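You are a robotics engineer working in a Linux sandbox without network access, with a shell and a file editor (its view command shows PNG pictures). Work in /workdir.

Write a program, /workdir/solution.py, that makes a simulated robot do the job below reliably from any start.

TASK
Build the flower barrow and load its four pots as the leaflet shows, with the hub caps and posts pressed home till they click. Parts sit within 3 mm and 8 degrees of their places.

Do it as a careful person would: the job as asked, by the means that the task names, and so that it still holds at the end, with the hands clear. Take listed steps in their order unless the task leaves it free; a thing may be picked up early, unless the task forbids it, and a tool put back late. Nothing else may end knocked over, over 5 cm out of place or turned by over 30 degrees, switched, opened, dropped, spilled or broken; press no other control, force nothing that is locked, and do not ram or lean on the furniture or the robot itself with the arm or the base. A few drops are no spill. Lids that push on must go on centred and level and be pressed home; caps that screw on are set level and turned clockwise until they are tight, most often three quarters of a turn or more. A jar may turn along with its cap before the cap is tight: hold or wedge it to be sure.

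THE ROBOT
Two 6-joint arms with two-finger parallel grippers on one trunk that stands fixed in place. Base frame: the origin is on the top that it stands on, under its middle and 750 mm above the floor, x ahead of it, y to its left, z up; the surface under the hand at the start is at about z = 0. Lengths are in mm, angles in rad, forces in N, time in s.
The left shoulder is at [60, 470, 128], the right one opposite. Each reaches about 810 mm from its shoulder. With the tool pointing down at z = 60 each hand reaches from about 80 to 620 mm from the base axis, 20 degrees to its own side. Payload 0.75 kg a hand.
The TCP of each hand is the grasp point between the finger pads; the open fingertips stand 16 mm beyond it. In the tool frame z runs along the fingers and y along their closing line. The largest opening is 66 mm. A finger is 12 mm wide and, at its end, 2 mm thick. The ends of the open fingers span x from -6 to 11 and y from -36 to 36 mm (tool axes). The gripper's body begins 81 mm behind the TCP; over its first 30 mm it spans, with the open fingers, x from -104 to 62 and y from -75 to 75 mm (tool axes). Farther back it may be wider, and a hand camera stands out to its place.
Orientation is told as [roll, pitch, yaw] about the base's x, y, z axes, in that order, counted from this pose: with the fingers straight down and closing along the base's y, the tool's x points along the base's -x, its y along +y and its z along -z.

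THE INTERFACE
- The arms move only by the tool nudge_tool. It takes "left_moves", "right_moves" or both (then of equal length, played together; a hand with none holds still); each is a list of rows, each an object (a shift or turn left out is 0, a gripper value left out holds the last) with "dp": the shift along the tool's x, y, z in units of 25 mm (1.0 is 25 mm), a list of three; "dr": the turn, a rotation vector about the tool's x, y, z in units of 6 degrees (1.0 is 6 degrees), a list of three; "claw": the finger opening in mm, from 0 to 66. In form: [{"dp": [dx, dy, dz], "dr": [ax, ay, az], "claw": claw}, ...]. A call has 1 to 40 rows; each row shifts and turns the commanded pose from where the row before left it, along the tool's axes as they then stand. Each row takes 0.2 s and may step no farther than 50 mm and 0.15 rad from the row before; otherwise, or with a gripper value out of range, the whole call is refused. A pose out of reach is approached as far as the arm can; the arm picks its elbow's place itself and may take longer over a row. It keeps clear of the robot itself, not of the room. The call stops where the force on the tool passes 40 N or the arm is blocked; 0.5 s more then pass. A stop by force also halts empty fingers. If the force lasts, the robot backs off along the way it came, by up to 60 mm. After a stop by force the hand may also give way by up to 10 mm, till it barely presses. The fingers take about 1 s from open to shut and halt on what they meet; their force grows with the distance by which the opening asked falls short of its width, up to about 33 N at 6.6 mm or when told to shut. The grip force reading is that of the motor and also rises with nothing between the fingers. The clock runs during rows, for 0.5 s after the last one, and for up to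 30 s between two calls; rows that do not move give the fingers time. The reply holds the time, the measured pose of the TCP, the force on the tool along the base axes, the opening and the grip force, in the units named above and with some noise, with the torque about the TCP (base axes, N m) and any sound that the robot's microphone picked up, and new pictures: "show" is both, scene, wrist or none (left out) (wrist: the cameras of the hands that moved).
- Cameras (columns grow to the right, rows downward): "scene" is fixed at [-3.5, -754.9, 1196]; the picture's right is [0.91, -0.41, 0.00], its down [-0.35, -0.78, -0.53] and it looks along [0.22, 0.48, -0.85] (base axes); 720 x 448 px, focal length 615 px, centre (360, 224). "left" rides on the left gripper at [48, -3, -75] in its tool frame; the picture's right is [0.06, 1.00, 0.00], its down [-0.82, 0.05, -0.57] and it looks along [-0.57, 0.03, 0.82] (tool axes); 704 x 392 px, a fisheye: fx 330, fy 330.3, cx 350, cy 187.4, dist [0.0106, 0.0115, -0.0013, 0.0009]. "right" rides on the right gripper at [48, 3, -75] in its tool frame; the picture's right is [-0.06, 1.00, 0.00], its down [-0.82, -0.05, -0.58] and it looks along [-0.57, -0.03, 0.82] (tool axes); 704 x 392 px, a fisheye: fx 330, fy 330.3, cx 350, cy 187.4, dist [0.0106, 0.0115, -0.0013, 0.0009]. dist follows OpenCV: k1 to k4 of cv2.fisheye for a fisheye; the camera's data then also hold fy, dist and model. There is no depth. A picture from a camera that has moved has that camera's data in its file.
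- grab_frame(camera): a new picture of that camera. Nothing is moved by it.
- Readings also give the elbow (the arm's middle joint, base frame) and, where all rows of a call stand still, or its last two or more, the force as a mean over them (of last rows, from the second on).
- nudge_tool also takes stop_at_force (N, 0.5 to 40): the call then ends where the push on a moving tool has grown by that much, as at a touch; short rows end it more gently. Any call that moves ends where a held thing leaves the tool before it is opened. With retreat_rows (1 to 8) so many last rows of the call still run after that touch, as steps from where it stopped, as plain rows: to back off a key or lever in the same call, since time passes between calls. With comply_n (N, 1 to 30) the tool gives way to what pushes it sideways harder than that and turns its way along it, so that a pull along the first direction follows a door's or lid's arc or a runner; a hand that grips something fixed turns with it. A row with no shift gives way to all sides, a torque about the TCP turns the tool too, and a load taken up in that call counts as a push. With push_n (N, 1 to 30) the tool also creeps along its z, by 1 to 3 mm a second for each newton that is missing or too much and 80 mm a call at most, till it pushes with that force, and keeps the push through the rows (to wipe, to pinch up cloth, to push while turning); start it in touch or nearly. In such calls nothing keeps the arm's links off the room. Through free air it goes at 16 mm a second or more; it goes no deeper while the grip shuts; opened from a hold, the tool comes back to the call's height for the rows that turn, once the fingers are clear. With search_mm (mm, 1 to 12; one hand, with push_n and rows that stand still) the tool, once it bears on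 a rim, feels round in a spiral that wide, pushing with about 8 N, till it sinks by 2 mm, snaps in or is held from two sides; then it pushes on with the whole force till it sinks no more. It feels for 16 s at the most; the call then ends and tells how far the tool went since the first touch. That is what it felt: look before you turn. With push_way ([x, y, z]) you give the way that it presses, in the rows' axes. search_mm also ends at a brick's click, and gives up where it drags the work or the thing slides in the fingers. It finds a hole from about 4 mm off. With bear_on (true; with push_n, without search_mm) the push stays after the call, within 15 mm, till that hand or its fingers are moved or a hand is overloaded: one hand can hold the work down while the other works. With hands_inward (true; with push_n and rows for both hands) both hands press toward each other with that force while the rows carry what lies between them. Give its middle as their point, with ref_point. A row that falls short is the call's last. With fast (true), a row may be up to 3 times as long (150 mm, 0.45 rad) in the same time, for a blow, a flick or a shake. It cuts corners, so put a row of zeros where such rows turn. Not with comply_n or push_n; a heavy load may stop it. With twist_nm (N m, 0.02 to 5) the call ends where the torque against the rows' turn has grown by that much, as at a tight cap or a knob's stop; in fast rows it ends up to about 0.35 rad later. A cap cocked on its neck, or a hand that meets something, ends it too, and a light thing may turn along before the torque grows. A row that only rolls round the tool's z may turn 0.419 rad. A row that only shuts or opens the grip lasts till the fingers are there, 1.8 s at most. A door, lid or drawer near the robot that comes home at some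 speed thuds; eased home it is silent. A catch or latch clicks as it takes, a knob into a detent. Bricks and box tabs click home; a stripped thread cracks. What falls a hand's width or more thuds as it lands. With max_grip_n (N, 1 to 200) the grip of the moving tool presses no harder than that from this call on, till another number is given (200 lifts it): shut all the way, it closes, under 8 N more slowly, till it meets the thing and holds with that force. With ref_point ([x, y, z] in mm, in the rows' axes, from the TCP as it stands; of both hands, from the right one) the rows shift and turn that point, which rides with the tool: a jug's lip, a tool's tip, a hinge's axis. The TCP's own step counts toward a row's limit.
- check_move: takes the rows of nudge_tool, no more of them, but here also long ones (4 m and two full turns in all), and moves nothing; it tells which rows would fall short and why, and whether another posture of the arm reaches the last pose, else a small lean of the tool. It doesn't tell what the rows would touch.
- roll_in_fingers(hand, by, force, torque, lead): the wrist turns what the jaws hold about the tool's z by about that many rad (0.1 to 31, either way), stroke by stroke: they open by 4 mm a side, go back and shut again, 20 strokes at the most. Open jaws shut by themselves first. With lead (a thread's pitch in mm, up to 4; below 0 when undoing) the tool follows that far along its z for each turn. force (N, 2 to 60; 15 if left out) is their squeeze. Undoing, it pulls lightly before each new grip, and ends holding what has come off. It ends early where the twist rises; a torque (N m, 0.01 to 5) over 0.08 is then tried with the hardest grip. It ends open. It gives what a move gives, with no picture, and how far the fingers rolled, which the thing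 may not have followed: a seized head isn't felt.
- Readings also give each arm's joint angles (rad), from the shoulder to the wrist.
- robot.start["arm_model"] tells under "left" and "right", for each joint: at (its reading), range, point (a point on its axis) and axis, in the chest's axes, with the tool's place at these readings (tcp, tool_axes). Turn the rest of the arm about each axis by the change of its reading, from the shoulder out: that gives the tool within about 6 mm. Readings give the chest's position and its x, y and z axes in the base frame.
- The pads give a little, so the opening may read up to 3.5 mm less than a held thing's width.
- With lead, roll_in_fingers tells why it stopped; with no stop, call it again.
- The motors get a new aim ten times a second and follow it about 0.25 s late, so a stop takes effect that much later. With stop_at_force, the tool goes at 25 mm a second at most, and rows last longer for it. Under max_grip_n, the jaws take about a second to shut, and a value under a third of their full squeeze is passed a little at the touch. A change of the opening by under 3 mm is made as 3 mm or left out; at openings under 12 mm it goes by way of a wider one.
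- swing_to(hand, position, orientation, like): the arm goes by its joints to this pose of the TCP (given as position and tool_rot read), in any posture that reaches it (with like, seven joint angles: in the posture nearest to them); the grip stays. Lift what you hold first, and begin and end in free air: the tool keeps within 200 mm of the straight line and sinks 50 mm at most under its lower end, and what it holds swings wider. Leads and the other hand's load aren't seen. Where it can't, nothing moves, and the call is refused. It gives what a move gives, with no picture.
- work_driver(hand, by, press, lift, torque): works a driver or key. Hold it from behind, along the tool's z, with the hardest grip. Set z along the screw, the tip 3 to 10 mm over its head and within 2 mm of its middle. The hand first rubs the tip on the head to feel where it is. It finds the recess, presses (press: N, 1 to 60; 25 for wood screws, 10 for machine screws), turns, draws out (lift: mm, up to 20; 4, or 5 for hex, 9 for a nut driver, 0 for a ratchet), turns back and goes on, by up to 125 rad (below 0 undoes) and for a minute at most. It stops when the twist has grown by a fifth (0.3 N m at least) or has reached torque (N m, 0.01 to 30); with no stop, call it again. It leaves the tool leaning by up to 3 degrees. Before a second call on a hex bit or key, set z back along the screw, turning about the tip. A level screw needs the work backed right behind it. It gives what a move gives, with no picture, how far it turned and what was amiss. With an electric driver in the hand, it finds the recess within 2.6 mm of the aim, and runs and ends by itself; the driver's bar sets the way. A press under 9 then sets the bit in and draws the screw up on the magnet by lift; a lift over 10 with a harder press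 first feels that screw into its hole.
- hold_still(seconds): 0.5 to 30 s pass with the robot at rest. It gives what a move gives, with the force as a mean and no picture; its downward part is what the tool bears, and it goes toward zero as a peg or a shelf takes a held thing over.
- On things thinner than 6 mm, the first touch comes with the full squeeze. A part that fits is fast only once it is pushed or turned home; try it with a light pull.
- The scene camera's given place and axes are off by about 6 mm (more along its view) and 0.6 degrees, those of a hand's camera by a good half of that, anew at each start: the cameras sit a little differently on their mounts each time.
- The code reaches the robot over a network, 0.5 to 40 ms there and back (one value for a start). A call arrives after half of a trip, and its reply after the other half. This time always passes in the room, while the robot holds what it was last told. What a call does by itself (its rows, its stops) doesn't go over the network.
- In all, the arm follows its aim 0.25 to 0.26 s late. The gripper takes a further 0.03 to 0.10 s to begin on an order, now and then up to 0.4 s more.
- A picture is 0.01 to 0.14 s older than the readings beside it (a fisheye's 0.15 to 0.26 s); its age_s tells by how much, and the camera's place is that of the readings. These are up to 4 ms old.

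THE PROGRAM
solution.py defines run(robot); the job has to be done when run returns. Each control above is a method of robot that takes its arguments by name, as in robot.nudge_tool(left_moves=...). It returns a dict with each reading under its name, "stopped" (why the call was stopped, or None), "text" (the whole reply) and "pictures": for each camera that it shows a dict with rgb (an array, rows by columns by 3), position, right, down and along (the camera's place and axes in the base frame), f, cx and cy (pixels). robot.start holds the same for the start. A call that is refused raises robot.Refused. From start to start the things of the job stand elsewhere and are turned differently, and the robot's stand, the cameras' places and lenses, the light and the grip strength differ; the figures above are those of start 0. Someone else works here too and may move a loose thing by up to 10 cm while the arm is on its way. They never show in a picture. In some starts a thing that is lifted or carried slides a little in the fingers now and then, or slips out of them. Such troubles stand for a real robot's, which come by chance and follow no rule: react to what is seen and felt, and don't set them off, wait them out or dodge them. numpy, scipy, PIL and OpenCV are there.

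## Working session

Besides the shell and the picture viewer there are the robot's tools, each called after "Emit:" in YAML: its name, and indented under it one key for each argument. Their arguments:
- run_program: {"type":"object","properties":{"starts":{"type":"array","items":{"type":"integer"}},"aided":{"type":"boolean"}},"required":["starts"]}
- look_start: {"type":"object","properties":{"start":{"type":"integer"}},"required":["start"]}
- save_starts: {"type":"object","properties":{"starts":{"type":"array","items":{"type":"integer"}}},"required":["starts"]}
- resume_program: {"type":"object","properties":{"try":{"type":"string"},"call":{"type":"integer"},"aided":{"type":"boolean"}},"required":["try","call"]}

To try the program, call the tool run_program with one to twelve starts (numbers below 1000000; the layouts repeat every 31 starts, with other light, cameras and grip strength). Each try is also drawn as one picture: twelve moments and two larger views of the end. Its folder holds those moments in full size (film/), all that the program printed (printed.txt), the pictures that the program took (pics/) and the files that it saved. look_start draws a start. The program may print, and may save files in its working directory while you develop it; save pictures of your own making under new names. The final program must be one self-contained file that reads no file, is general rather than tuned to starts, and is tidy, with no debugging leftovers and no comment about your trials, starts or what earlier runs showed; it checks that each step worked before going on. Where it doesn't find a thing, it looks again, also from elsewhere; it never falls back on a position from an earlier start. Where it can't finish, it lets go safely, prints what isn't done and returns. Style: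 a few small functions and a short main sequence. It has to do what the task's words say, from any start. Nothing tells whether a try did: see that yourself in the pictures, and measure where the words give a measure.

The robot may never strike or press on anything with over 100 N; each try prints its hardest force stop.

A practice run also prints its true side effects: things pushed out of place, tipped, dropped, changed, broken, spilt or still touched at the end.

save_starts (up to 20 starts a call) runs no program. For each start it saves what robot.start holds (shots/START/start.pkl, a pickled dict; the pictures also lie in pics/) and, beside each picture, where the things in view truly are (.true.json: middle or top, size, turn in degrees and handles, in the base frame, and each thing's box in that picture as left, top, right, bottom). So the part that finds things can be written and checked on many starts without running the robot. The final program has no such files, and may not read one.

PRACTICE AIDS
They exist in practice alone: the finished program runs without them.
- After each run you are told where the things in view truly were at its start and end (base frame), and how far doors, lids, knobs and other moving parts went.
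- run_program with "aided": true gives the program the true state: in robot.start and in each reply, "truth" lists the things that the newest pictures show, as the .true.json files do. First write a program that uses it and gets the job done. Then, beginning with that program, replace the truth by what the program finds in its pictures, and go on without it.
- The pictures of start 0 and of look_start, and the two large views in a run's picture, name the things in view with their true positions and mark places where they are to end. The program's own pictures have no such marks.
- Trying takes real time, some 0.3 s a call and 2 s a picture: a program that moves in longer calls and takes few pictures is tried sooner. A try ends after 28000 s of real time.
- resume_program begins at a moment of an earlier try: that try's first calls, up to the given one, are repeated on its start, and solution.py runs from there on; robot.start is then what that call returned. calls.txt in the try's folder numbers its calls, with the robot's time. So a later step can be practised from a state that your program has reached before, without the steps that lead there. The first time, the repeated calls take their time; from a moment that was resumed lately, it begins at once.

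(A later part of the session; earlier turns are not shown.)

```bash
cd /workdir; cat src/fb_finding.py src/g_skills.py
```

```text
# ---------------------------------------------------------------- finding

TABLE = np.array([(x, y, 10.0) for x in range(-30, 620, 30) for y in range(-560, 440, 30)
                  if 105 < hypot(x - 60, abs(y) - 470) < 640 and hypot(x, y) > 55])


def leaflet_portrait(dice):
    """Points on the leaflet's white face, on its drawings and on the table before it; by colour."""
    def face(y, up):
        return np.c_[135 / 297 * up, y, 265 / 297 * up]

    across, up = dice.uniform((-210, 0), (210, 1), (150, 2)).T
    drawings = np.repeat([(100, 48), (-93, 50), (155, 128), (52, 128), (-45, 128), (-150, 128)], 10, axis=0)
    return {PRINT: face(across, 297 * up ** 1.5), WOOD: np.c_[-4 - 25 * up, across, 0 * up][:50],
            INK: face(*(drawings + dice.normal(0, 6, drawings.shape)).T)}


def portrait(things, rest, dice):
    """Points on top of these things, with the first at rest, and on the table round them; by colour."""
    shape = Shape()
    for thing in things:
        shape.include(thing.kind.shape, rest @ inverse(things[0].pose) @ thing.pose)
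    balls, eye = shape.balls, 5000 * Z
    spots = dice.uniform((balls[:, :3] - balls[:, 3:]).min(0) - 8, (balls[:, :3] + balls[:, 3:]).max(0) + 8, (9000, 3))
    rays = unit(spots * [1, 1, 0] - eye)
    (depth, colours), (wider, _), margin = shape.cast(eye, rays), shape.cast(eye, rays, 2), 5 + balls[:, 3].max() / 20
    around = shape.cast(eye, rays, margin)[0] + margin
    colours[np.isinf(wider) & np.isfinite(around)] = WOOD
    points = eye + rays * np.where(colours == WOOD, around, depth)[:, None]
    return {colour: dice.choice(points[colours == colour], 4 + int((colours == colour).sum() ** 0.5)) for colour in set(colours) - {0, PLAIN}}


def evidence(cell, view, things, colours):
    """For each colour a map of where it shows unexplained, of where it could, and of how far the sight is free."""
    height, width = view.rgb.shape[:2]
    pixels = np.dstack(np.meshgrid(np.arange(1.5, width, 4), np.arange(1.5, height, 4))).reshape(-1, 2)
    depth, known = cell.cover(view, things).cast(view.pose[:3, 3], view.rays(pixels), 1.5)
    depth = np.minimum(depth, 2000) * view.shows(pixels, 6)
    depth, known = (cv2.resize(m.reshape(height // 4, -1).astype(np.float32), (width, height), interpolation=cv2.INTER_NEAREST) for m in (depth, known))
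    maps = {}
    for colour in colours:
        tint = cv2.dilate(view.tints[PALE if colour == WOOD and WHITE not in colours and PRINT not in colours else colour], np.ones((3, 3)))
        telling = np.maximum(tint * (colour in (MOSS, PINK, PURPLE, GREEN, BLUE)), 1 - view.tints[DARK]) * ((known == 0) if colour == WOOD else (known != colour) & (known != PRINT))
        maps[colour] = np.dstack([telling * (2 * tint - 1), telling, depth]).astype(np.float32)
    return maps


def placed(places, points):
    """The points, for each (x, y, heading)."""
    c, s = np.cos(places[:, 2:]), np.sin(places[:, 2:])
    x, y, z = points.T
    return np.dstack([places[:, :1] + c * x - s * y, places[:, 1:2] + s * x + c * y, 0 * c + z])


def likeness(views, maps, looks, places):
    """How well the pictures bear out a portrait at each of these places, from -1 to 1."""
    scores = []
    for colour, points in looks.items():
        points, total = placed(places, points), 0
        for view, its_maps in zip(views, maps):
            read = sample(its_maps[colour], view.project(points))
            total += (read[..., :2] * (read[..., 2:] > norm(points - view.pose[:3, 3])[..., None] - 3)).mean(1) / len(views)
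        scores.append(1.3 * total[:, 0] / (total[:, 1] + 0.3))
    on_table = cdist(places[:, :2], TABLE[:, :2]).min(1) < 45
    return np.where(on_table, 0.75 * np.average(scores, 0, [len(points) for points in looks.values()]) + 0.25 * np.min(scores, 0), -1)


def seeds(views, maps, looks, dice):
    """Places (x, y, heading) that put a point of a portrait on a pixel of its colour."""
    places = [np.zeros((1, 3))]
    for (view, its_maps), colour in product(zip(views, maps), set(looks) - {WOOD, PALE}):
        pixels = np.argwhere((its_maps[colour][..., 0] > 0.3) & (its_maps[colour][..., 2] > 150))[:, ::-1]
        pixels = dice.permutation(pixels)[:6000]
        points, rays, eye = dice.choice(looks[colour], len(pixels)), view.rays(pixels), view.pose[:3, 3]
        spots = eye + rays * ((points[:, 2] - eye[2]) / np.minimum(rays[:, 2], -0.01))[:, None]
        angles = dice.uniform(-pi, pi, len(pixels))
        middles = spots[:, :2] @ [1, 1j] - points[:, :2] @ [1, 1j] * np.exp(1j * angles)
        found = np.c_[middles.real, middles.imag, angles]
        places.append(found[cdist(found[:, :2], TABLE[:, :2]).min(1) < 45][:1200 // len(views)])
    return np.vstack(places)


def likely_places(views, maps, looks, dice):
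    """The few places, best first, where a portrait suits the pictures: (likeness, pose)."""
    size = max(norm(points[:, :2]).max() for points in looks.values())
    places = seeds(views, maps, looks, dice)
    for jitter in np.array([0.2, 0.12, 0.08, 0.05, 0.03, 0.02, 0.01, 0]) * (size + 15):
        scores, best = likeness(views, maps, looks, places), []
        for i in np.argsort(-scores)[:400]:
            gaps = norm(places[best, :2] - places[i, :2]) + size * abs(np.sin((places[best, 2] - places[i, 2]) / 2))
            if len(best) < 6 + jitter * 150 / (size + 15) and gaps.min(initial=99) > max(8, jitter):
                best.append(i)
        places, scores = places[best], scores[best]
        steps = dice.standard_t(2, (len(best), 500 // len(best), 3)) * [jitter, jitter, jitter / size] / 2
        steps[:, 1, 2], steps[:, :2, :2], steps[:, 0, 2] = pi, 0, 0
        found, places = places, (places[:, None] + steps).reshape(-1, 3)
    return [(score, shift(x, y) @ turn("z", angle)) for score, (x, y, angle) in zip(scores, found)]


def guesses(cell, view, thing):
    """Where a lost thing may be, by this view: (likeness, carrier, pose on it)."""
    group = [thing] + [t for t in cell.riders(thing) if t is not thing and not t.lost]
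    found = [(0.8, parent, local) for parent, local in thing.homes]
    for rest in thing.kind.rests:
        looks = portrait(group, rest, cell.dice)
        places = likely_places([view], [evidence(cell, view, group, looks)], looks, cell.dice)
        turns = EITHER_WAY if thing.kind is BODY else UPRIGHT
        found += [(score, None, place @ s @ rest) for (score, place), s in product(places[:3], turns) if score > 0.25]
    return found


def detect(cell, views, thing):
    """Puts a thing where its colours and edges suit these views best; gives the share of its edges that are seen there."""
    best = (0.2, 0, thing.parent, thing.local)
    for view in views:
        for score, thing.parent, thing.local in guesses(cell, view, thing):
            thing.lost = False
            fit = search(cell, view, thing, SEATED if thing.parent else ROUGH)
            thing.put(fit.pose, thing.parent)
            merit = score * fit.quality * fit.count ** 0.1 * (fit.count >= 14)
            best = max(best, (merit, fit.quality, thing.parent, thing.local), key=first)
    _, quality, thing.parent, thing.local = best
    return quality


def find(cell, views, thing):
    """Seeks a lost thing in these views and, in doubt, takes a closer look."""
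    if thing.kind is LEAFLET:
        looks = leaflet_portrait(cell.dice)
        score, place = likely_places(views, [evidence(cell, view, [thing], looks) for view in views], looks, cell.dice)[0]
        thing.local, thing.lost = (place, False) if score > 0.14 else (thing.local, True)
        return
    quality = detect(cell, views, thing)
    thing.lost = True
    if 0 < quality < 0.72:
        quality = detect(cell, [look_at(cell, thing, cell.arms, (190, 330))], thing)
    thing.lost = quality < 0.5


def in_sight(view, cover):
    """How well a view shows each spot of the table, from 0 to 1."""
    eye = view.pose[:3, 3]
    depth, rays = norm(TABLE - eye), unit(TABLE - eye)
    shown = view.shows(view.project(TABLE), 22) & (cover.cast(eye, rays, 5)[0] > depth)
    return shown * np.clip((-rays[:, 2] - 0.55) / 0.15, 0, 1) * np.clip((660 - depth) / 100, 0, 1)


def look_round(cell, odds):
    """Takes a picture of those spots of the table that have the best odds."""
    ways = []
    for arm in cell.arms:
        scenery = cell.scenery().include(arm.mate.hand_shape(arm.mate.joints))
        for tool in viewpoints(cell, arm, cell.dice.choice(TABLE, 250, p=odds / odds.sum()), (300, 450), (-35, 20)):
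            ways.append((odds @ in_sight(*imagined(arm, tool, scenery)) / (1 + norm(arm.backward(tool) - arm.joints) / 20), arm, tool))
    if not ways:
        raise Trouble("no hand can get a look at the table")
    _, arm, tool = max(ways, key=first)
    cell.travel(arm, tool)
    return arm.look()


def survey(cell, things, least=1):
    """Looks over the table, first around where these things were, till all of them are found."""
    odds, views = 0.01 + sum(np.exp(-norm(TABLE - thing.pose[:3, 3]) / 50) for thing in things), []
    for thing in things:
        thing.lost = True
    while any(thing.lost for thing in things):
        if len(views) == 16:
            raise Trouble(f"the {next(thing.name for thing in things if thing.lost)} can't be found")
        views.append(look_round(cell, odds))
        odds = odds * (1 - 0.9 * in_sight(views[-1], cell.cover(views[-1])))
        for thing in things * (len(views) >= least):
            if thing.lost:
                find(cell, views if len(views) == least or thing.kind is LEAFLET else views[-1:], thing)


# ---------------------------------------------------------------- handling

def backed_off(tool, share=1.0):
    return shift(z=22 * share) @ tool @ shift(z=-28 * share)


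def eyeing(tool):
    """The pose from which the camera sees what the fingers are to take."""
    return shift(z=20) @ tool @ shift(16, 0, -45)


def ease(arm, room, poses, opening):
    """How well the hand can take these poses, by clearance and by joint range; below 0 it can't."""
    if poses[0][2, 2] > -0.4:
        return -1.0
    joints = [arm.backward(pose) for pose in poses]
    room_to_move = min(map(comfort, joints))
    if room_to_move < 0 or abs(np.diff(joints, axis=0)).max() > 0.7:
        return -1.0
    hand, gap = hand_balls(min(OPEN, opening)), 14.0
    for q in joints:
        balls = arm.balls(q, hand)
        gap = min(gap, room.gap(balls, fine=True, table=False))
        if gap < 0 or (balls[:, 2] < balls[:, 3] - 1).any():
            return -1.0
    return gap + 30 * min(room_to_move, 0.45) - 4 * poses[0][2, 2]


def take_poses(tool):
    return [tool, backed_off(tool, 0.5), eyeing(tool)]


def put_poses(kind, place, hold):
    """The tool's poses with the part in its place, before it, and after letting go."""
    return [place @ hold, shift(z=40) @ place @ shift(z=kind.depth + 11) @ hold, backed_off(place @ hold)]


def best_take(arm, room, kind, pose, hold, width):
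    """(ease, spin) of the best way to pick a part up with this hold."""
    return max(((ease(arm, room, take_poses(pose @ s @ hold), width + kind.play), s) for s in kind.spins), key=first)


def best_put(arm, room, kind, place, hold, width, enough=99):
    """(ease, spin) of the best way to put a part in its place with this hold."""
    best = (-1.0, None)
    for s in kind.spins:
        if best[0] < enough:
            best = max(best, (ease(arm, room, put_poses(kind, place, s @ hold), width + 7), s), key=first)
    return best


def respun(part, hold, taken, put):
    """Gives a part the axes that it will have in its place; gives the hold in those axes."""
    part.local = part.local @ taken @ inverse(put)
    return put @ hold


def take_hold(cell, arm, part, hold, width):
    """Closes the fingers on a part, with the tool at this pose in the part's axes."""
    if arm.claw != OPEN:
        arm.set_claw(OPEN)
    part.ground()
    cell.travel(arm, eyeing(part.pose @ hold))
    view = arm.look()
    carried = isinstance(part.parent, Thing) and sight(cell, view, part.parent, LOOSE, 10)
    if not sight(cell, view, part, NUDGED if carried else LOOSE, 0 if carried else 10, alone=True):
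        raise Trouble(f"the {part.name} isn't where it was")
    opening = min(OPEN, width + part.kind.play)
    if opening < OPEN:
        arm.set_claw(opening)
    arm.settle(backed_off(part.pose @ hold, 0.45), 2, 2, lax=Z)
    arm.settle(part.pose @ hold, 1.6, 3)
    arm.set_claw(0)
    if not max(0.5, width - 5) < arm.width < width + 4:
        withdraw(arm, opening)
        raise Trouble(f"the fingers didn't close on the {part.name}")
    part.put(part.pose, arm)
    part.local = shift(y=-apply(part.local @ hold, PINCH)[1]) @ part.local


def lift(arm):
    arm.slide(shift(z=14) @ arm.pose, 4, free=False, rest=0)
    arm.slide(shift(z=25) @ arm.pose)


def withdraw(arm, opening):
    arm.set_claw(min(OPEN, opening))
    arm.slide(backed_off(arm.pose, 0.5), 6, free=False, rest=0)
    arm.slide(backed_off(arm.pose, 0.8))


def set_down(cell, arm, thing, spot):
    def tool(height):
        return shift(z=height) @ spot @ inverse(thing.local)

    cell.travel(arm, tool(22))
    sight_load(cell, arm.look(), thing)
    arm.settle(tool(6), 2.5, 2)
    arm.slide(tool(-1.5), 3, free=False)
    thing.put(shift(*(thing.pose - spot)[:2, 3]) @ spot, None)
    withdraw(arm, arm.width + 7)


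def steady(cell, arm, hold, force):
    """Presses on the deck with shut fingertips."""
    body = cell["body"]
    if arm.claw != OPEN:
        arm.set_claw(OPEN)
    cell.travel(arm, backed_off(body.pose @ hold, 1.5))
    if not sight(cell, arm.look(), body, LOOSE, 15):
        raise Trouble("the body isn't where it was")
    arm.set_claw(0)
    arm.settle(shift(z=8) @ body.pose @ hold, 2.5, 2)
    shares = ((4, 0 * Z), (1, 0 * Z), (0, 0.2 * Z), (0, 0.6 * Z), (0, Z), (0, X + Y + Z))
    arm.press([(shift(z=height) @ body.pose @ hold, force * share) for height, share in shares])


class Fitting:
    """A held part on its way into its seat on a base."""

    def __init__(self, cell, arm, job):
        self.cell, self.arm, self.job, self.part, self.base = cell, arm, job, cell[job.name], cell[job.base]
        self.kind, self.misses, self.witnessed = self.part.kind, [], False

    @property
    def place(self):
        return self.base.pose @ self.job.seat

    @property
    def inward(self):
        return -self.place[:3, 2]

    @property
    def pegs(self):
        return apply(self.part.local, self.kind.pegs)

    def tool(self, out, aside=(0, 0), skew=0.0):
        """The tool's pose with the part so far out of its seat."""
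        return self.place @ shift(*aside, out) @ spin("z", skew) @ inverse(self.part.local)

    def offsets(self):
        """Where the pegs are, in the seat's axes, from where they belong."""
        return apply(inverse(self.place) @ self.part.pose, self.kind.pegs) - self.kind.pegs

    def entered(self):
        return self.offsets()[:, 2].max() < self.kind.depth - 3.5 and norm(self.offsets()[:, :2]).max() < 4

    def look(self, spread=NUDGED, doubt=0):
        view = self.arm.look()
        sight_load(self.cell, view, self.part, *[(0.1, 0.4, 0.1, 1.5, 0.1, 1), ()] * self.witnessed)
        return sight(self.cell, view, self.base, spread, doubt)

    def witness(self):
        """Has the other hand look across a long part, which its own camera sees end on."""
        cell, across = self.cell, self.part.pose[:3, 1]
        view = look_at(cell, self.part, [self.arm.mate], (200, 320), lambda tool: abs(across @ (tool @ self.arm.mount)[:3, 2]))
        fit = search(cell, view, self.base, ROUGH, 10)
        if fit.good:
            view.pose = self.base.pose @ inverse(fit.pose) @ view.pose
            self.witnessed = sight_load(cell, view, self.part, (5, 0.2, 2, 0.5, 4, 0.2), range(-12, 13, 4))
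        cell.park(self.arm.mate)

    def approach(self):
        """Brings the part near its seat, where the camera sees both."""
        toward = np.sign((self.arm.shoulder - self.place[:3, 3]) @ self.place[:3, 1])
        self.witnessed, self.misses = False, []
        self.cell.travel(self.arm, shift(z=32) @ self.tool(self.kind.depth + 11, (0, 75 * toward * (self.kind is AWNING))))
        if not self.look(LOOSE, 15):
            raise Trouble(f"the {self.base.name} isn't where it was")
        if self.kind is AWNING:
            self.arm.slide(self.tool(self.kind.depth + 30))
        if self.kind is RAIL:
            self.witness()

    def likeliest(self):
        """Where the hole most likely is, given where the pegs have missed it."""
        grid = np.array(list(product(np.arange(-3, 3.1, 0.3), repeat=2)))
        odds = np.exp(-norm(grid) ** 2 / 3)
        for miss in self.misses:
            odds *= 1 - 0.7 * np.exp(-norm(grid - miss) ** 2 / 1.5)
        return grid[odds.argmax()]

    def peck(self):
        """Sets the pegs on their holes, presses and wiggles; tells whether they went in."""
        arm, depth, aside = self.arm, self.kind.depth, self.likeliest()
        for out in (11, 7.5, 4.5):
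            arm.slide(self.tool(depth + out, aside))
        self.look()
        arm.settle(self.tool(depth + 2.5, aside), 0.9, 4, self.pegs, self.inward)
        touch, push = self.tool(depth - 2, aside), self.job.touch * self.inward
        arm.press([(self.tool(depth + 0.5, aside), 0 * push)] + [(touch, k * push) for k in (0, 0.3, 0.6, 1)], self.pegs.mean(0))
        tried = self.offsets()[:, :2].mean(0)
        if self.offsets()[:, 2].max() > depth - 4:
            skew = 1.2 * (len(self.kind.pegs) > 1)
            ring = [self.tool(depth - 2, aside + 1.5 * np.array([cos(a), sin(a)]), skew * sin(a * 1.5)) for a in np.arange(1, 13) * pi / 4]
            arm.press([(pose, push) for pose in ring + [touch]], self.pegs.mean(0))
        self.look()
        if not self.entered():
            self.misses.append(tried)
            self.back_out()
        return self.entered()

    def back_out(self):
        self.arm.relax()
        self.arm.slide(shift(*self.inward * min(-1, self.offsets()[:, 2].min() - self.kind.depth - 6)) @ self.arm.pose, 4, free=False)

    def push_home(self, clicks):
        """Pushes the part in, ever harder, till it is home; a push fit, till so many have clicked."""
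        for force in (10, 15, 20, 25, 28) if self.kind.snaps else (4, 7, 10):
            aside, out = self.offsets()[:, :2].mean(0).clip(-1, 1), max(0, self.offsets()[:, 2].mean())
            steps = [(self.tool(max(0, out - k), aside), force * self.inward) for k in np.arange(2, out + 5, 3)]
            self.arm.press(steps, self.pegs.mean(0))
            self.look()
            if self.cell.clicks >= clicks if self.kind.snaps else self.offsets()[:, 2].max() < 1.2:
                break
        self.arm.relax()

    def insert(self):
        """Finds the holes with the pegs, in a few rounds of tries."""
        for _ in range(3):
            if self.entered():
                return
            self.approach()
            if any(self.peck() for _ in range(3)):
                return
        raise Trouble(f"the {self.part.name} didn't go in")
```

```bash
cd /workdir; cat src/h_plans.py src/i_main.py; cat dev/wrap.py
```

```text
# ---------------------------------------------------------------- planning

class Job:
    """A part and its seat on a base, the force to feel for that with, and where and how hard to hold the deck down."""

    def __init__(self, name, seat, base="body", touch=7, steady_at=(), weight=16):
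        self.name, self.seat, self.base, self.touch, self.steady_at, self.weight = name, seat, base, touch, steady_at, weight


def on_axle(side, out):
    return shift(-55, side * out, 30) @ spin("x", -90 * side)


AWNING_SEAT = shift(z=147)
OVER_AXLE = ((-50, 0), (-50, 22), (-50, -22), (0, 0))
NEAR_AXLE = ((0, 0), (50, 0), (108, 0))
HANDLE_END = ((108, 0), (104, 26), (104, -26))
JOBS = [Job("wheel 1", on_axle(1, 56.3), touch=4, steady_at=NEAR_AXLE, weight=20),
        Job("wheel 2", on_axle(-1, 56.3), touch=4, steady_at=NEAR_AXLE, weight=20),
        Job("cap 1", on_axle(1, 60.8), touch=5, steady_at=OVER_AXLE, weight=24),
        Job("cap 2", on_axle(-1, 60.8), touch=5, steady_at=OVER_AXLE, weight=24),
        Job("white pot", shift(-75, 0, 45)), Job("blue pot", shift(-25, 0, 45)),
        Job("yellow pot", shift(25, 0, 45)), Job("purple pot", shift(75, 0, 45)),
        Job("rail 1", shift(0, -32, 54)), Job("rail 2", shift(0, 32, 54)),
        Job("post 1", shift(-108, 0, 54), steady_at=HANDLE_END), Job("post 2", shift(108, 0, 54)),
        Job("awning", AWNING_SEAT), Job("sign", shift(z=23), base="awning")]
NO_BALLS = np.zeros((0, 4))


def hand_at(arm, tools, opening):
    """The balls that an arm fills at these tool poses."""
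    return np.vstack([arm.balls(arm.backward(tool), hand_balls(min(OPEN, opening))) for tool in tools])


def best_steadying(arm, room, spots, body_pose):
    """(ease, hold) of the best way to press on the deck at one of these spots."""
    best = (-1.0, None)
    for (x, y), tilt, s in product(spots, (0, 15, -15, 30, -30), ROUND[::3]):
        hold = shift(x, y, 58.5 + abs(tilt) / 20) @ s @ grip((0, 0, 0), tilt)
        score = ease(arm, room, [body_pose @ hold, backed_off(body_pose @ hold, 1.5)], 0)
        best = max(best, (score * (1 - abs(x - spots[0][0]) / 300), hold), key=first)
        if best[0] > 24:
            break
    return best


def takes_of(cell, part, pose=None, without=()):
    """The ways to have a part in a hand: (ease, drawback, arm, hold, width, spin)."""
    if part.parent in cell.arms and pose is None:
        return [(30, 0, part.parent, inverse(part.local), part.parent.width, np.eye(4))]
    room, ways = Room([t for t in cell.things if t not in without and not t.rides_on(part) and t.root.parent is None]), []
    for arm, (hold, width, drawback) in product(cell.arms, part.kind.grips):
        score, s = best_take(arm, room, part.kind, part.pose if pose is None else pose, hold, width)
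        ways.append((score, drawback, arm, hold, width, s))
    return ways


def plan_job(cell, job, lying=None):
    """(arm, hold, width, spin to take, spin to put, the other hand's hold on the deck), or None."""
    part, base = cell[job.name], cell[job.base]
    place, ways = base.pose @ job.seat, []
    things = [t for t in cell.things if t is not part and not (part.kind is RAIL and t.name in POTS and t.parent is base)]
    for take, drawback, arm, hold, width, taken in takes_of(cell, part, lying):
        put, spun = best_put(arm, Room(things), part.kind, place, hold, width) if take >= 0 else (-1, None)
        if put >= 0:
            ways.append((min(take, put) + put / 4 - drawback, arm, hold, width, taken, spun))
    for _, arm, hold, width, taken, spun in sorted(ways, key=first, reverse=True):
        room = Room([t for t in things if t is not base], hand_at(arm, put_poses(part.kind, place, spun @ hold), width + 7))
        score, steadying = best_steadying(arm.mate, room, job.steady_at, base.pose)
        if score >= 0 or not job.steady_at:
            return arm, hold, width, taken, spun, steadying
    return None


def rate_spot(spot, jobs, takers, things):
    """How well the jobs can be done with the body at this spot, and the balls that the hands then fill."""
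    room, scores, filled = Room(things + [Thing("body", BODY, spot)]), [], []
    for job in jobs:
        kind, ways = takers[job.name]
        place, best = spot @ (AWNING_SEAT @ job.seat if job.base == "awning" else job.seat), (-1.0,)
        for drawback, arm, hold, width in ways:
            score, s = best_put(arm, room, kind, place, hold, width, enough=27)
            if score >= 0:
                best = max(best, (score * (1 - drawback / 80), arm, put_poses(kind, place, s @ hold), width), key=first)
            if best[0] > 25 * (1 - drawback / 80):
                break
        if best[0] < 4:
            return -99, None
        score, arm, poses, width = best
        filled.append(hand_at(arm, poses, width))
        if job.steady_at:
            score = min(score, best_steadying(arm.mate, Room(things, filled[-1]), job.steady_at, spot)[0])
        scores.append(score)
    return (min(scores) + np.mean(scores) / 2 if min(scores) >= 4 else -99), np.vstack(filled)


def takers_of(cell, job):
    """The part's kind, and the (drawback, arm, hold, width) with which it can be had in its turn, if need be after moving it."""
    part, gone = cell[job.name], [cell["body"]] + [cell[j.name] for j in JOBS[:JOBS.index(job)]]
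    ways = [(drawback + 30 * (score < 3), arm, hold, width) for score, drawback, arm, hold, width, _ in takes_of(cell, part, None, gone)]
    return part.kind, sorted((way for way in ways if way[0] < 30 or part.parent is None), key=first)


def in_the_way(things, spot):
    barrow = Room([Thing("barrow", BARROW, spot)])
    return [t for t in things if t.parent is None and barrow.gap_to(t, t.pose) < (45 if t.kind is AWNING else 20)]


def make_room(cell, jobs):
    """Stands the body where these jobs can be done, after clearing that spot."""
    body = cell["body"]
    things = [t for t in cell.things if t.root is not body and t.parent not in cell.arms]
    takers, rated = {job.name: takers_of(cell, job) for job in jobs}, []
    spots = [shift(x, y) @ spin("z", a) for x, y, a in product(range(170, 320, 20), range(-110, 71, 20), range(0, 360, 15))]
    spots.sort(key=lambda spot: norm((spot[:2, 3] - [230, 0]) * [1, 1.3]) + 90 * abs(spot[1, 0]))
    for spot in [level(body.pose)] + spots:
        blocking = in_the_way(things, spot)
        if len(rated) < 30 and all(t.kind.grips for t in blocking):
            score, filled = rate_spot(spot, jobs, takers, [t for t in things if t not in blocking])
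            if score > 0:
                rated.append((score - 4 * len(blocking) + 6 * (apart(spot, level(body.pose)) < 0.01), spot, blocking, filled))
    if not rated:
        raise Trouble("there is no room to work on the barrow")
    _, spot, blocking, filled = max(rated, key=first)
    for thing in sorted(blocking, key=lambda t: t.kind is AWNING):
        carry(cell, thing, free_spots(cell, thing, spot, filled))
    if apart(spot, level(body.pose)) > 0.01:
        carry(cell, body, [spot])


def free_spots(cell, thing, barrow_at, filled=NO_BALLS, rests=UPRIGHT):
    """Poses, best first, in which a loose thing can lie clear of everything."""
    room = Room([t for t in cell.things if t is not thing] + [Thing("barrow", BARROW, barrow_at)], filled)
    turns = [0] if thing.kind.spins is ROUND and rests is UPRIGHT else range(0, 360, 30)
    spots = [shift(x, y) @ spin("z", a) @ rest for x, y, a, rest in product(range(120, 500, 25), range(-440, 200, 25), turns, rests)]
    spots = [(room.gap_to(thing, spot), spot) for spot in spots]
    return [spot for gap, spot in sorted(spots, key=lambda way: apart(way[1], shift(280, -260)) / 12 - min(60, way[0])) if gap > 25]


def carry(cell, thing, spots, suits=lambda spot: True):
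    """Picks a thing up and stands it on the first of these spots that suits and can be reached."""
    takes = [way for way in takes_of(cell, thing) if way[0] >= 0 and cell.load(way[2]) in (None, thing)]
    room = Room([t for t in cell.things if not t.rides_on(thing) and t.root.parent is None])
    for spot in spots:
        ways = []
        for take, drawback, arm, hold, width, taken in takes:
            put, spun = best_put(arm, room, thing.kind, spot, hold, width)
            if put >= 0:
                ways.append((min(take, put) - drawback, arm, hold, width, taken, spun))
        if ways and suits(spot):
            _, arm, hold, width, taken, spun = max(ways, key=first)
            cell.park(arm.mate)
            hold = respun(thing, hold, taken, spun)
            if thing.parent is not arm:
                take_hold(cell, arm, thing, hold, width)
                lift(arm)
            return set_down(cell, arm, thing, spot)
    raise Trouble(f"the {thing.name} can't be moved")


# ---------------------------------------------------------------- building

def make_way(cell, job):
    """Moves the part, or else the barrow, so that a job becomes possible."""
    part = cell[job.name]
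    if part.parent is None and any(way[0] >= 0 for way in takes_of(cell, part)):
        spots = free_spots(cell, part, cell["body"].pose, rests=part.kind.rests)
        carry(cell, part, spots[:400], lambda spot: plan_job(cell, job, spot))
    else:
        make_room(cell, JOBS[JOBS.index(job):])


def seated(cell, job, arm):
    """Looks whether a part sits in its place, and notes where it is seen."""
    part, base = cell[job.name], cell[job.base]
    for attempt in range(3):
        view = look_at(cell, part, [arm]) if attempt else arm.look()
        if sight(cell, view, base, LOOSE, 10) and sight(cell, view, part, SEATED, alone=True):
            errors = apply(inverse(job.seat) @ part.local, part.kind.pegs) - part.kind.pegs
            if abs(errors).max() < 2 and job.seat[:3, 2] @ part.local[:3, 2] > cos(radians(5)):
                part.local = job.seat
                return True
    return False


def do_job(cell, job):
    """Picks a part up, fits it while the other hand holds the barrow, and checks it."""
    part, base = cell[job.name], cell[job.base]
    if plan_job(cell, job) is None:
        make_way(cell, job)
    plan = plan_job(cell, job)
    if plan is None:
        raise Trouble(f"there is no way to fit the {job.name}")
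    arm, hold, width, taken, spun, steadying = plan
    fitting, helper = Fitting(cell, arm, job), arm.mate
    cell.park(helper)
    hold = respun(part, hold, taken, spun)
    if part.parent is not arm:
        take_hold(cell, arm, part, hold, width)
        if not fitting.entered():
            lift(arm)
    if steadying is not None:
        if not fitting.entered() and Room([], hand_at(helper, [base.pose @ steadying], OPEN)).gap(arm.balls(arm.joints, cell.laden_hand(arm)), table=False) < 80:
            cell.park(arm)
        steady(cell, helper, steadying, -job.weight * Z - fitting.inward * [1, 1, 0] * job.weight / 4)
    base.ground()
    clicks = sum(cell[j.name].kind.snaps for j in JOBS[:JOBS.index(job) + 1])
    fitting.insert()
    fitting.push_home(clicks)
    part.homes.append((base, job.seat))
    part.put(part.pose, base)
    withdraw(arm, arm.width + 7)
    if steadying is not None:
        helper.relax()
        withdraw(helper, 0)
        cell.park(helper)
    if not seated(cell, job, arm) or cell.clicks < clicks:
        raise Trouble(f"the {job.name} isn't home")


def recover(cell, job):
    """After a trouble: draws the hands back, and finds the body and whatever else may have moved."""
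    for arm in cell.arms:
        load = cell.load(arm)
        if load and arm.width < 1.5:
            load.put(level(load.pose), None)
            load.lost = True
        higher = raised(arm, arm.joints, arm.pose[2, 3] + 45)
        if higher is not None and arm.pose[2, 3] < 250:
            arm.relax()
            arm.follow(between(arm, [arm.joints, higher]), free=False)
        arm.anchor()
        if not cell.load(arm):
            arm.set_claw(OPEN)
    for arm in cell.arms:
        cell.park(arm)
    doubtful = [cell["body"]] + ([cell[job.name].root, cell[job.name]] if job else [])
    survey(cell, [t for t in cell.things if t.parent not in cell.arms and (t in doubtful or t.lost and t.pose[2, 3] > -500)])


def persist(cell, step, job=None):
    """Does a step; after a trouble it recovers and tries again."""
    for attempt in range(6):
        try:
            if attempt:
                recover(cell, job)
            return step()
        except Trouble:
            if attempt == 5:
                raise


def get_ready(cell):
    """Calibrates the cameras and the joints, and finds everything on the table."""
    for arm in cell.arms:
        arm.anchor()
        cell.park(arm)
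        calibrate_mount(arm)
    survey(cell, [cell["body"]])
    persist(cell, lambda: calibrate_joints(cell))
    persist(cell, lambda: survey(cell, [cell[name] for name in ON_TABLE], 5))
    cell.things.remove(cell["unseen"])


def run(robot):
    cell = Cell(robot)
    get_ready(cell)
    persist(cell, lambda: make_room(cell, JOBS))
    for job in JOBS:
        persist(cell, lambda: do_job(cell, job), job)
    for arm in cell.arms:
        cell.park(arm)
"""dev harness: tracing, overlays, truth comparison, state dumps"""
import os; os.environ['OMP_NUM_THREADS']='1'; os.environ['OPENBLAS_NUM_THREADS']='1'
import sys,time,pickle,traceback,json,numpy as np,cv2
import barrow as B
from base import watchdog
np.set_printoptions(precision=1,suppress=True,linewidth=200)
class S: calls=0; t=0; depth=0; truth=[]; n=0; cell=None; f=None; t0=time.time(); view=None; last={}; quiet=0; troubles=[]; done=[]; pecks=[]
def log(*a):
    if S.f is None: S.f=open('log.txt','a'); os.makedirs('o',exist_ok=True)
    print('%4d %6.1f '%(S.calls,S.t)+'  '*S.depth+' '.join(str(x) for x in a),file=S.f,flush=True)
class Proxy:
    def __init__(s,r): s.r=r; s.start=r.start; s.Refused=r.Refused
    def __getattr__(s,n):
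        if n.startswith('__') or n=='r': raise AttributeError(n)
        f=getattr(s.r,n)
        def call(**k):
            if S.calls>S.limit: raise KeyboardInterrupt('call limit')
            o=f(**k); S.calls+=1; S.t=o.get('t',S.t); S.last=o
            if o.get('pictures'): S.truth=o.get('truth') or []
            extra=[l for l in o['text'].split('\n') if not l.startswith(('left_','right_','t:','chest','left joints','right joints'))]
            if o.get('stopped') or any(w in o['text'].lower() for w in ('click','sound','thud','short','heard')): log('!!',o.get('stopped'),'|'.join(extra)[:400])
            return o
        return call
    def __getstate__(s): return {}
CENTRE={id(B.BODY):((21,0,27),'barrow body'),id(B.BLOCK):((0,0,10),'drilled block'),id(B.WHEEL):((0,0,0),'pink wheel'),id(B.CAP):((0,0,8),'hub cap'),id(B.LEAFLET):((96,0,132),'leaflet'),
 id(B.RAIL):((0,0,8.2),'picket rail'),id(B.POST):((0,0,54),'awning post'),id(B.AWNING):((0,0,11.5),'striped awning'),id(B.SIGN):((0,0,7.5),'shop sign')}
for n,k in B.POTS.items(): CENTRE[id(k)]=((0,0,25),n.replace(' ',' flower '))
def true_of(t):
    if id(t.kind) not in CENTRE: return None
    c,n=CENTRE[id(t.kind)]; p=B.apply(t.pose,c); c=[x for x in S.truth if n in x['name']]
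    if not c: return None
    x=min(c,key=lambda x:B.norm(np.array(x['centre'])-p)); return p,x
def cmp(t):
    r=true_of(t)
    if r is None: return ''
    p,x=r; m=180 if t.kind is not B.BODY else 360
    return ' [est-true %s yaw %.1f tilt %.1f/%s]'%(p-x['centre'],(np.degrees(B.heading(t.pose))-x['yaw']-90*(t.kind is B.LEAFLET)+m/2)%m-m/2,np.degrees(np.arccos(np.clip(t.pose[2,2],-1,1))),x.get('tilt'))
def six(P): v=B.untwist(P); return np.r_[v[:3],np.degrees(v[3:])]
def nm(a):
    if isinstance(a,(B.Thing,B.Arm,B.Job)): return a.name
    if isinstance(a,np.ndarray) and a.shape==(4,4): return str(a[:3,3])
    if isinstance(a,(int,float,str)): return str(a)[:12]
    if isinstance(a,list) and a and isinstance(a[0],B.Thing): return ','.join(t.name for t in a)
    return ''
def trace(name,after=None,owner=B):
    if not hasattr(owner,name): return
    f=getattr(owner,name)
    def g(*a,**k):
        log(name,*[x for x in map(nm,a) if x]); S.depth+=1
        try:
            r=f(*a,**k)
            if after: after(r,*a)
            return r
        except B.Trouble as e:
            if not hasattr(e,'logged'): e.logged=1; log('TROUBLE',e); S.troubles.append('%d:%s'%(S.calls,str(e)[4:60]))
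            raise
        finally: S.depth-=1
    setattr(owner,name,g)
def draw(view,shape,pose,cover,col):
    if not hasattr(view,'img'): return
    try: e=B.Edges(view,shape,pose,cover)
    except Exception: return
    for p in e.pixels(pose): cv2.circle(view.img,(int((p[0]*2+.5)*8),int((p[1]*2+.5)*8)),8,col,-1,cv2.LINE_AA,3)
    cv2.imwrite('o/%03d.jpg'%view.n,view.img,[cv2.IMWRITE_JPEG_QUALITY,85])
def dumpcell():
    c=S.cell; pn=lambda p:getattr(p,'name',None)
    return dict(things=[(t.name,t.local,pn(t.parent)) for t in c.things],more=[(t.lost,[(pn(p),l) for p,l in t.homes]) for t in c.things],
        arms=[{k:v for k,v in a.__dict__.items() if k not in('robot','view','mate')} for a in c.arms],extra={k:v for k,v in c.__dict__.items() if k not in('things','arms','left','right','robot')})
def kind_of(n): return B.POTS[n] if n in B.POTS else B.UNSEEN if n=='unknown' else getattr(B,[w for w in n.split() if isinstance(getattr(B,w.upper(),0),B.Kind)][0].upper())
def loadcell(c,d):
    c.things=[B.Thing(n,kind_of(n),L) for n,L,p in d['things']]
    P=lambda p:c.left if p=='left' else c.right if p=='right' else c[p] if p else None
    for t,(n,L,p) in zip(c.things,d['things']): t.parent=P(p)
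    for t,(lost,homes) in zip(c.things,d.get('more',[])): t.lost=lost; t.homes=[(P(p),l) for p,l in homes]
    for a,x in zip(c.arms,d['arms']): a.__dict__.update(x)
    c.__dict__.update(d.get('extra',{}))
def force(arm): return np.array(S.last.get(arm.name+'_force',(0,0,0)))
def install(limit=2500):
    S.limit=limit
    _V=B.View.__init__
    def V(s,picture,*a): _V(s,picture,*a); s.picture=picture
    B.View.__init__=V
    _look=B.Arm.look
    def look(s,*a,**k):
        v=_look(s,*a,**k); S.n+=1; v.n=S.n; S.view=v; v.truth=S.truth
        v.img=cv2.resize(v.picture['rgb'][...,::-1],None,fx=2,fy=2,interpolation=cv2.INTER_CUBIC)
        log('LOOK #%d'%v.n,s.name); cv2.imwrite('o/%03d.jpg'%v.n,v.img,[cv2.IMWRITE_JPEG_QUALITY,85])
        pic=dict(v.picture); pic['rgb']=cv2.imencode('.png',pic['rgb'])[1]
        pickle.dump(dict(pic=pic,pose=v.pose,arm=s.name,cell=dumpcell(),truth=S.truth,call=S.calls),open('o/%03d.pkl'%v.n,'wb')); return v
    B.Arm.look=look
    _follow=B.Arm.follow
    def follow(s,path,*a,**k):
        try: return _follow(s,path,*a,**k)
        finally:
            g=getattr(s,'goal',None); G=g[0] if g else s.forward(path[-1]); log('move',s.name[0],len(path),'to',B.apply(G,B.PINCH),'err',B.apply(s.pose,B.PINCH)-B.apply(G,B.PINCH),'rot',six(B.inverse(G)@s.pose)[3:],'F',force(s),'w',s.width,'push %s'%g[1] if g else '')
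    B.Arm.follow=follow
    _claw=B.Arm.set_claw
    def claw(s,w,**k): _claw(s,w,**k); log('claw',s.name[0],w,'->',s.width,'F',force(s))
    B.Arm.set_claw=claw
    def sighted(f):
        def g(cell,view,thing,*a,**k):
            before=thing.pose; r=f(cell,view,thing,*a,**k)
            if S.quiet: return r
            P=S.fit.pose
            log(f.__name__,thing.name,'q %.2f n %d'%(S.fit.quality,S.fit.count),'moved',six(B.inverse(before)@P),cmp(B.Thing('',thing.kind,P)))
            draw(view,thing.kind.shape,P,cell.cover(view,[thing]),(0,255,255) if thing.parent in cell.arms else (0,0,255)); return r
        return g
    for n in ('search','sight_load'): setattr(B,n,sighted(getattr(B,n)))
    _bf=B.best_fit
    def bf(*a,**k): S.fit=_bf(*a,**k); return S.fit
    B.best_fit=bf
    _detect=B.detect
    def detect(cell,views,t):
        S.quiet=1
        try: q=_detect(cell,views,t)
        finally: S.quiet=0
        keep=S.truth; S.truth=[x for v in views for x in v.truth]
        log('detect',t.name,'q %.2f %s on %s'%(q,t.pose[:3,3],nm(t.parent)),cmp(t)); S.truth=keep; return q
    B.detect=detect
    _press=B.Arm.press
    def press(s,steps,*a):
        s.goal=steps[-1]
        try: _press(s,steps,*a)
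        finally: s.goal=None
        if S.fitting and S.fitting.arm is s and S.fitting.part.parent is s: log('   offsets',*S.fitting.offsets())
    B.Arm.press=press; S.fitting=None
    def after(n):
        def g(r,s,*a):
            S.fitting=s; log('->',n,r,'offsets',*s.offsets())
            if n=='peck': S.pecks.append(s.part.name[0]+'-+'[int(r)])
        return g
    for n in ('peck','push_home','look','witness','approach','insert'): trace(n,after(n),B.Fitting)
    for n in TRACED: trace(n)
    trace('find',lambda r,cell,views,t:log('->','LOST' if t.lost else 'found',t.pose[:3,3],cmp(t)))
    trace('seated',lambda r,cell,job,*a:log('-> seated',r))
    trace('calibrate_mount',lambda r,arm:log('mount',six(B.inverse(B.Arm(arm.robot,arm.name).mount)@arm.mount)))
    trace('solve_offsets',lambda r,cell,*a:log('misfit %.1f'%r,cell.left.offsets*1000,cell.right.offsets*1000,cmp(cell['body'])))
    trace('do_job',lambda r,cell,j:S.done.append(j.name)); _job=B.do_job
    def job(cell,j,*a):
        pickle.dump(dict(cell=dumpcell(),call=S.calls),open('state_%d.pkl'%S.calls,'wb'))
        log('=== JOB',j.name,'real %.0fs cpu %.0fs'%(time.time()-S.t0,time.process_time())); return _job(cell,j,*a)
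    B.do_job=job
    _cell=B.Cell.__init__
    def cell(s,r): _cell(s,r); S.cell=s
    B.Cell.__init__=cell
TRACED='calibrate_joints take_hold withdraw make_room make_way carry set_down steady survey recover hand_over look_at inspect'.split()
def guarded(robot,f,sec=3000,limit=2500):
    watchdog(sec); install(limit)
    try: f(Proxy(robot)); res='END'
    except BaseException as e: res='EXC '+repr(e)[:200]; log(traceback.format_exc())
    print(res,'| jobs',len(S.done),S.done[-1:],'calls',S.calls,'looks',S.n,'t %.0f real %.0f cpu %.0f'%(S.t,time.time()-S.t0,time.process_time()))
    print('pecks',''.join(S.pecks)); print('troubles',S.troubles[:8])
```

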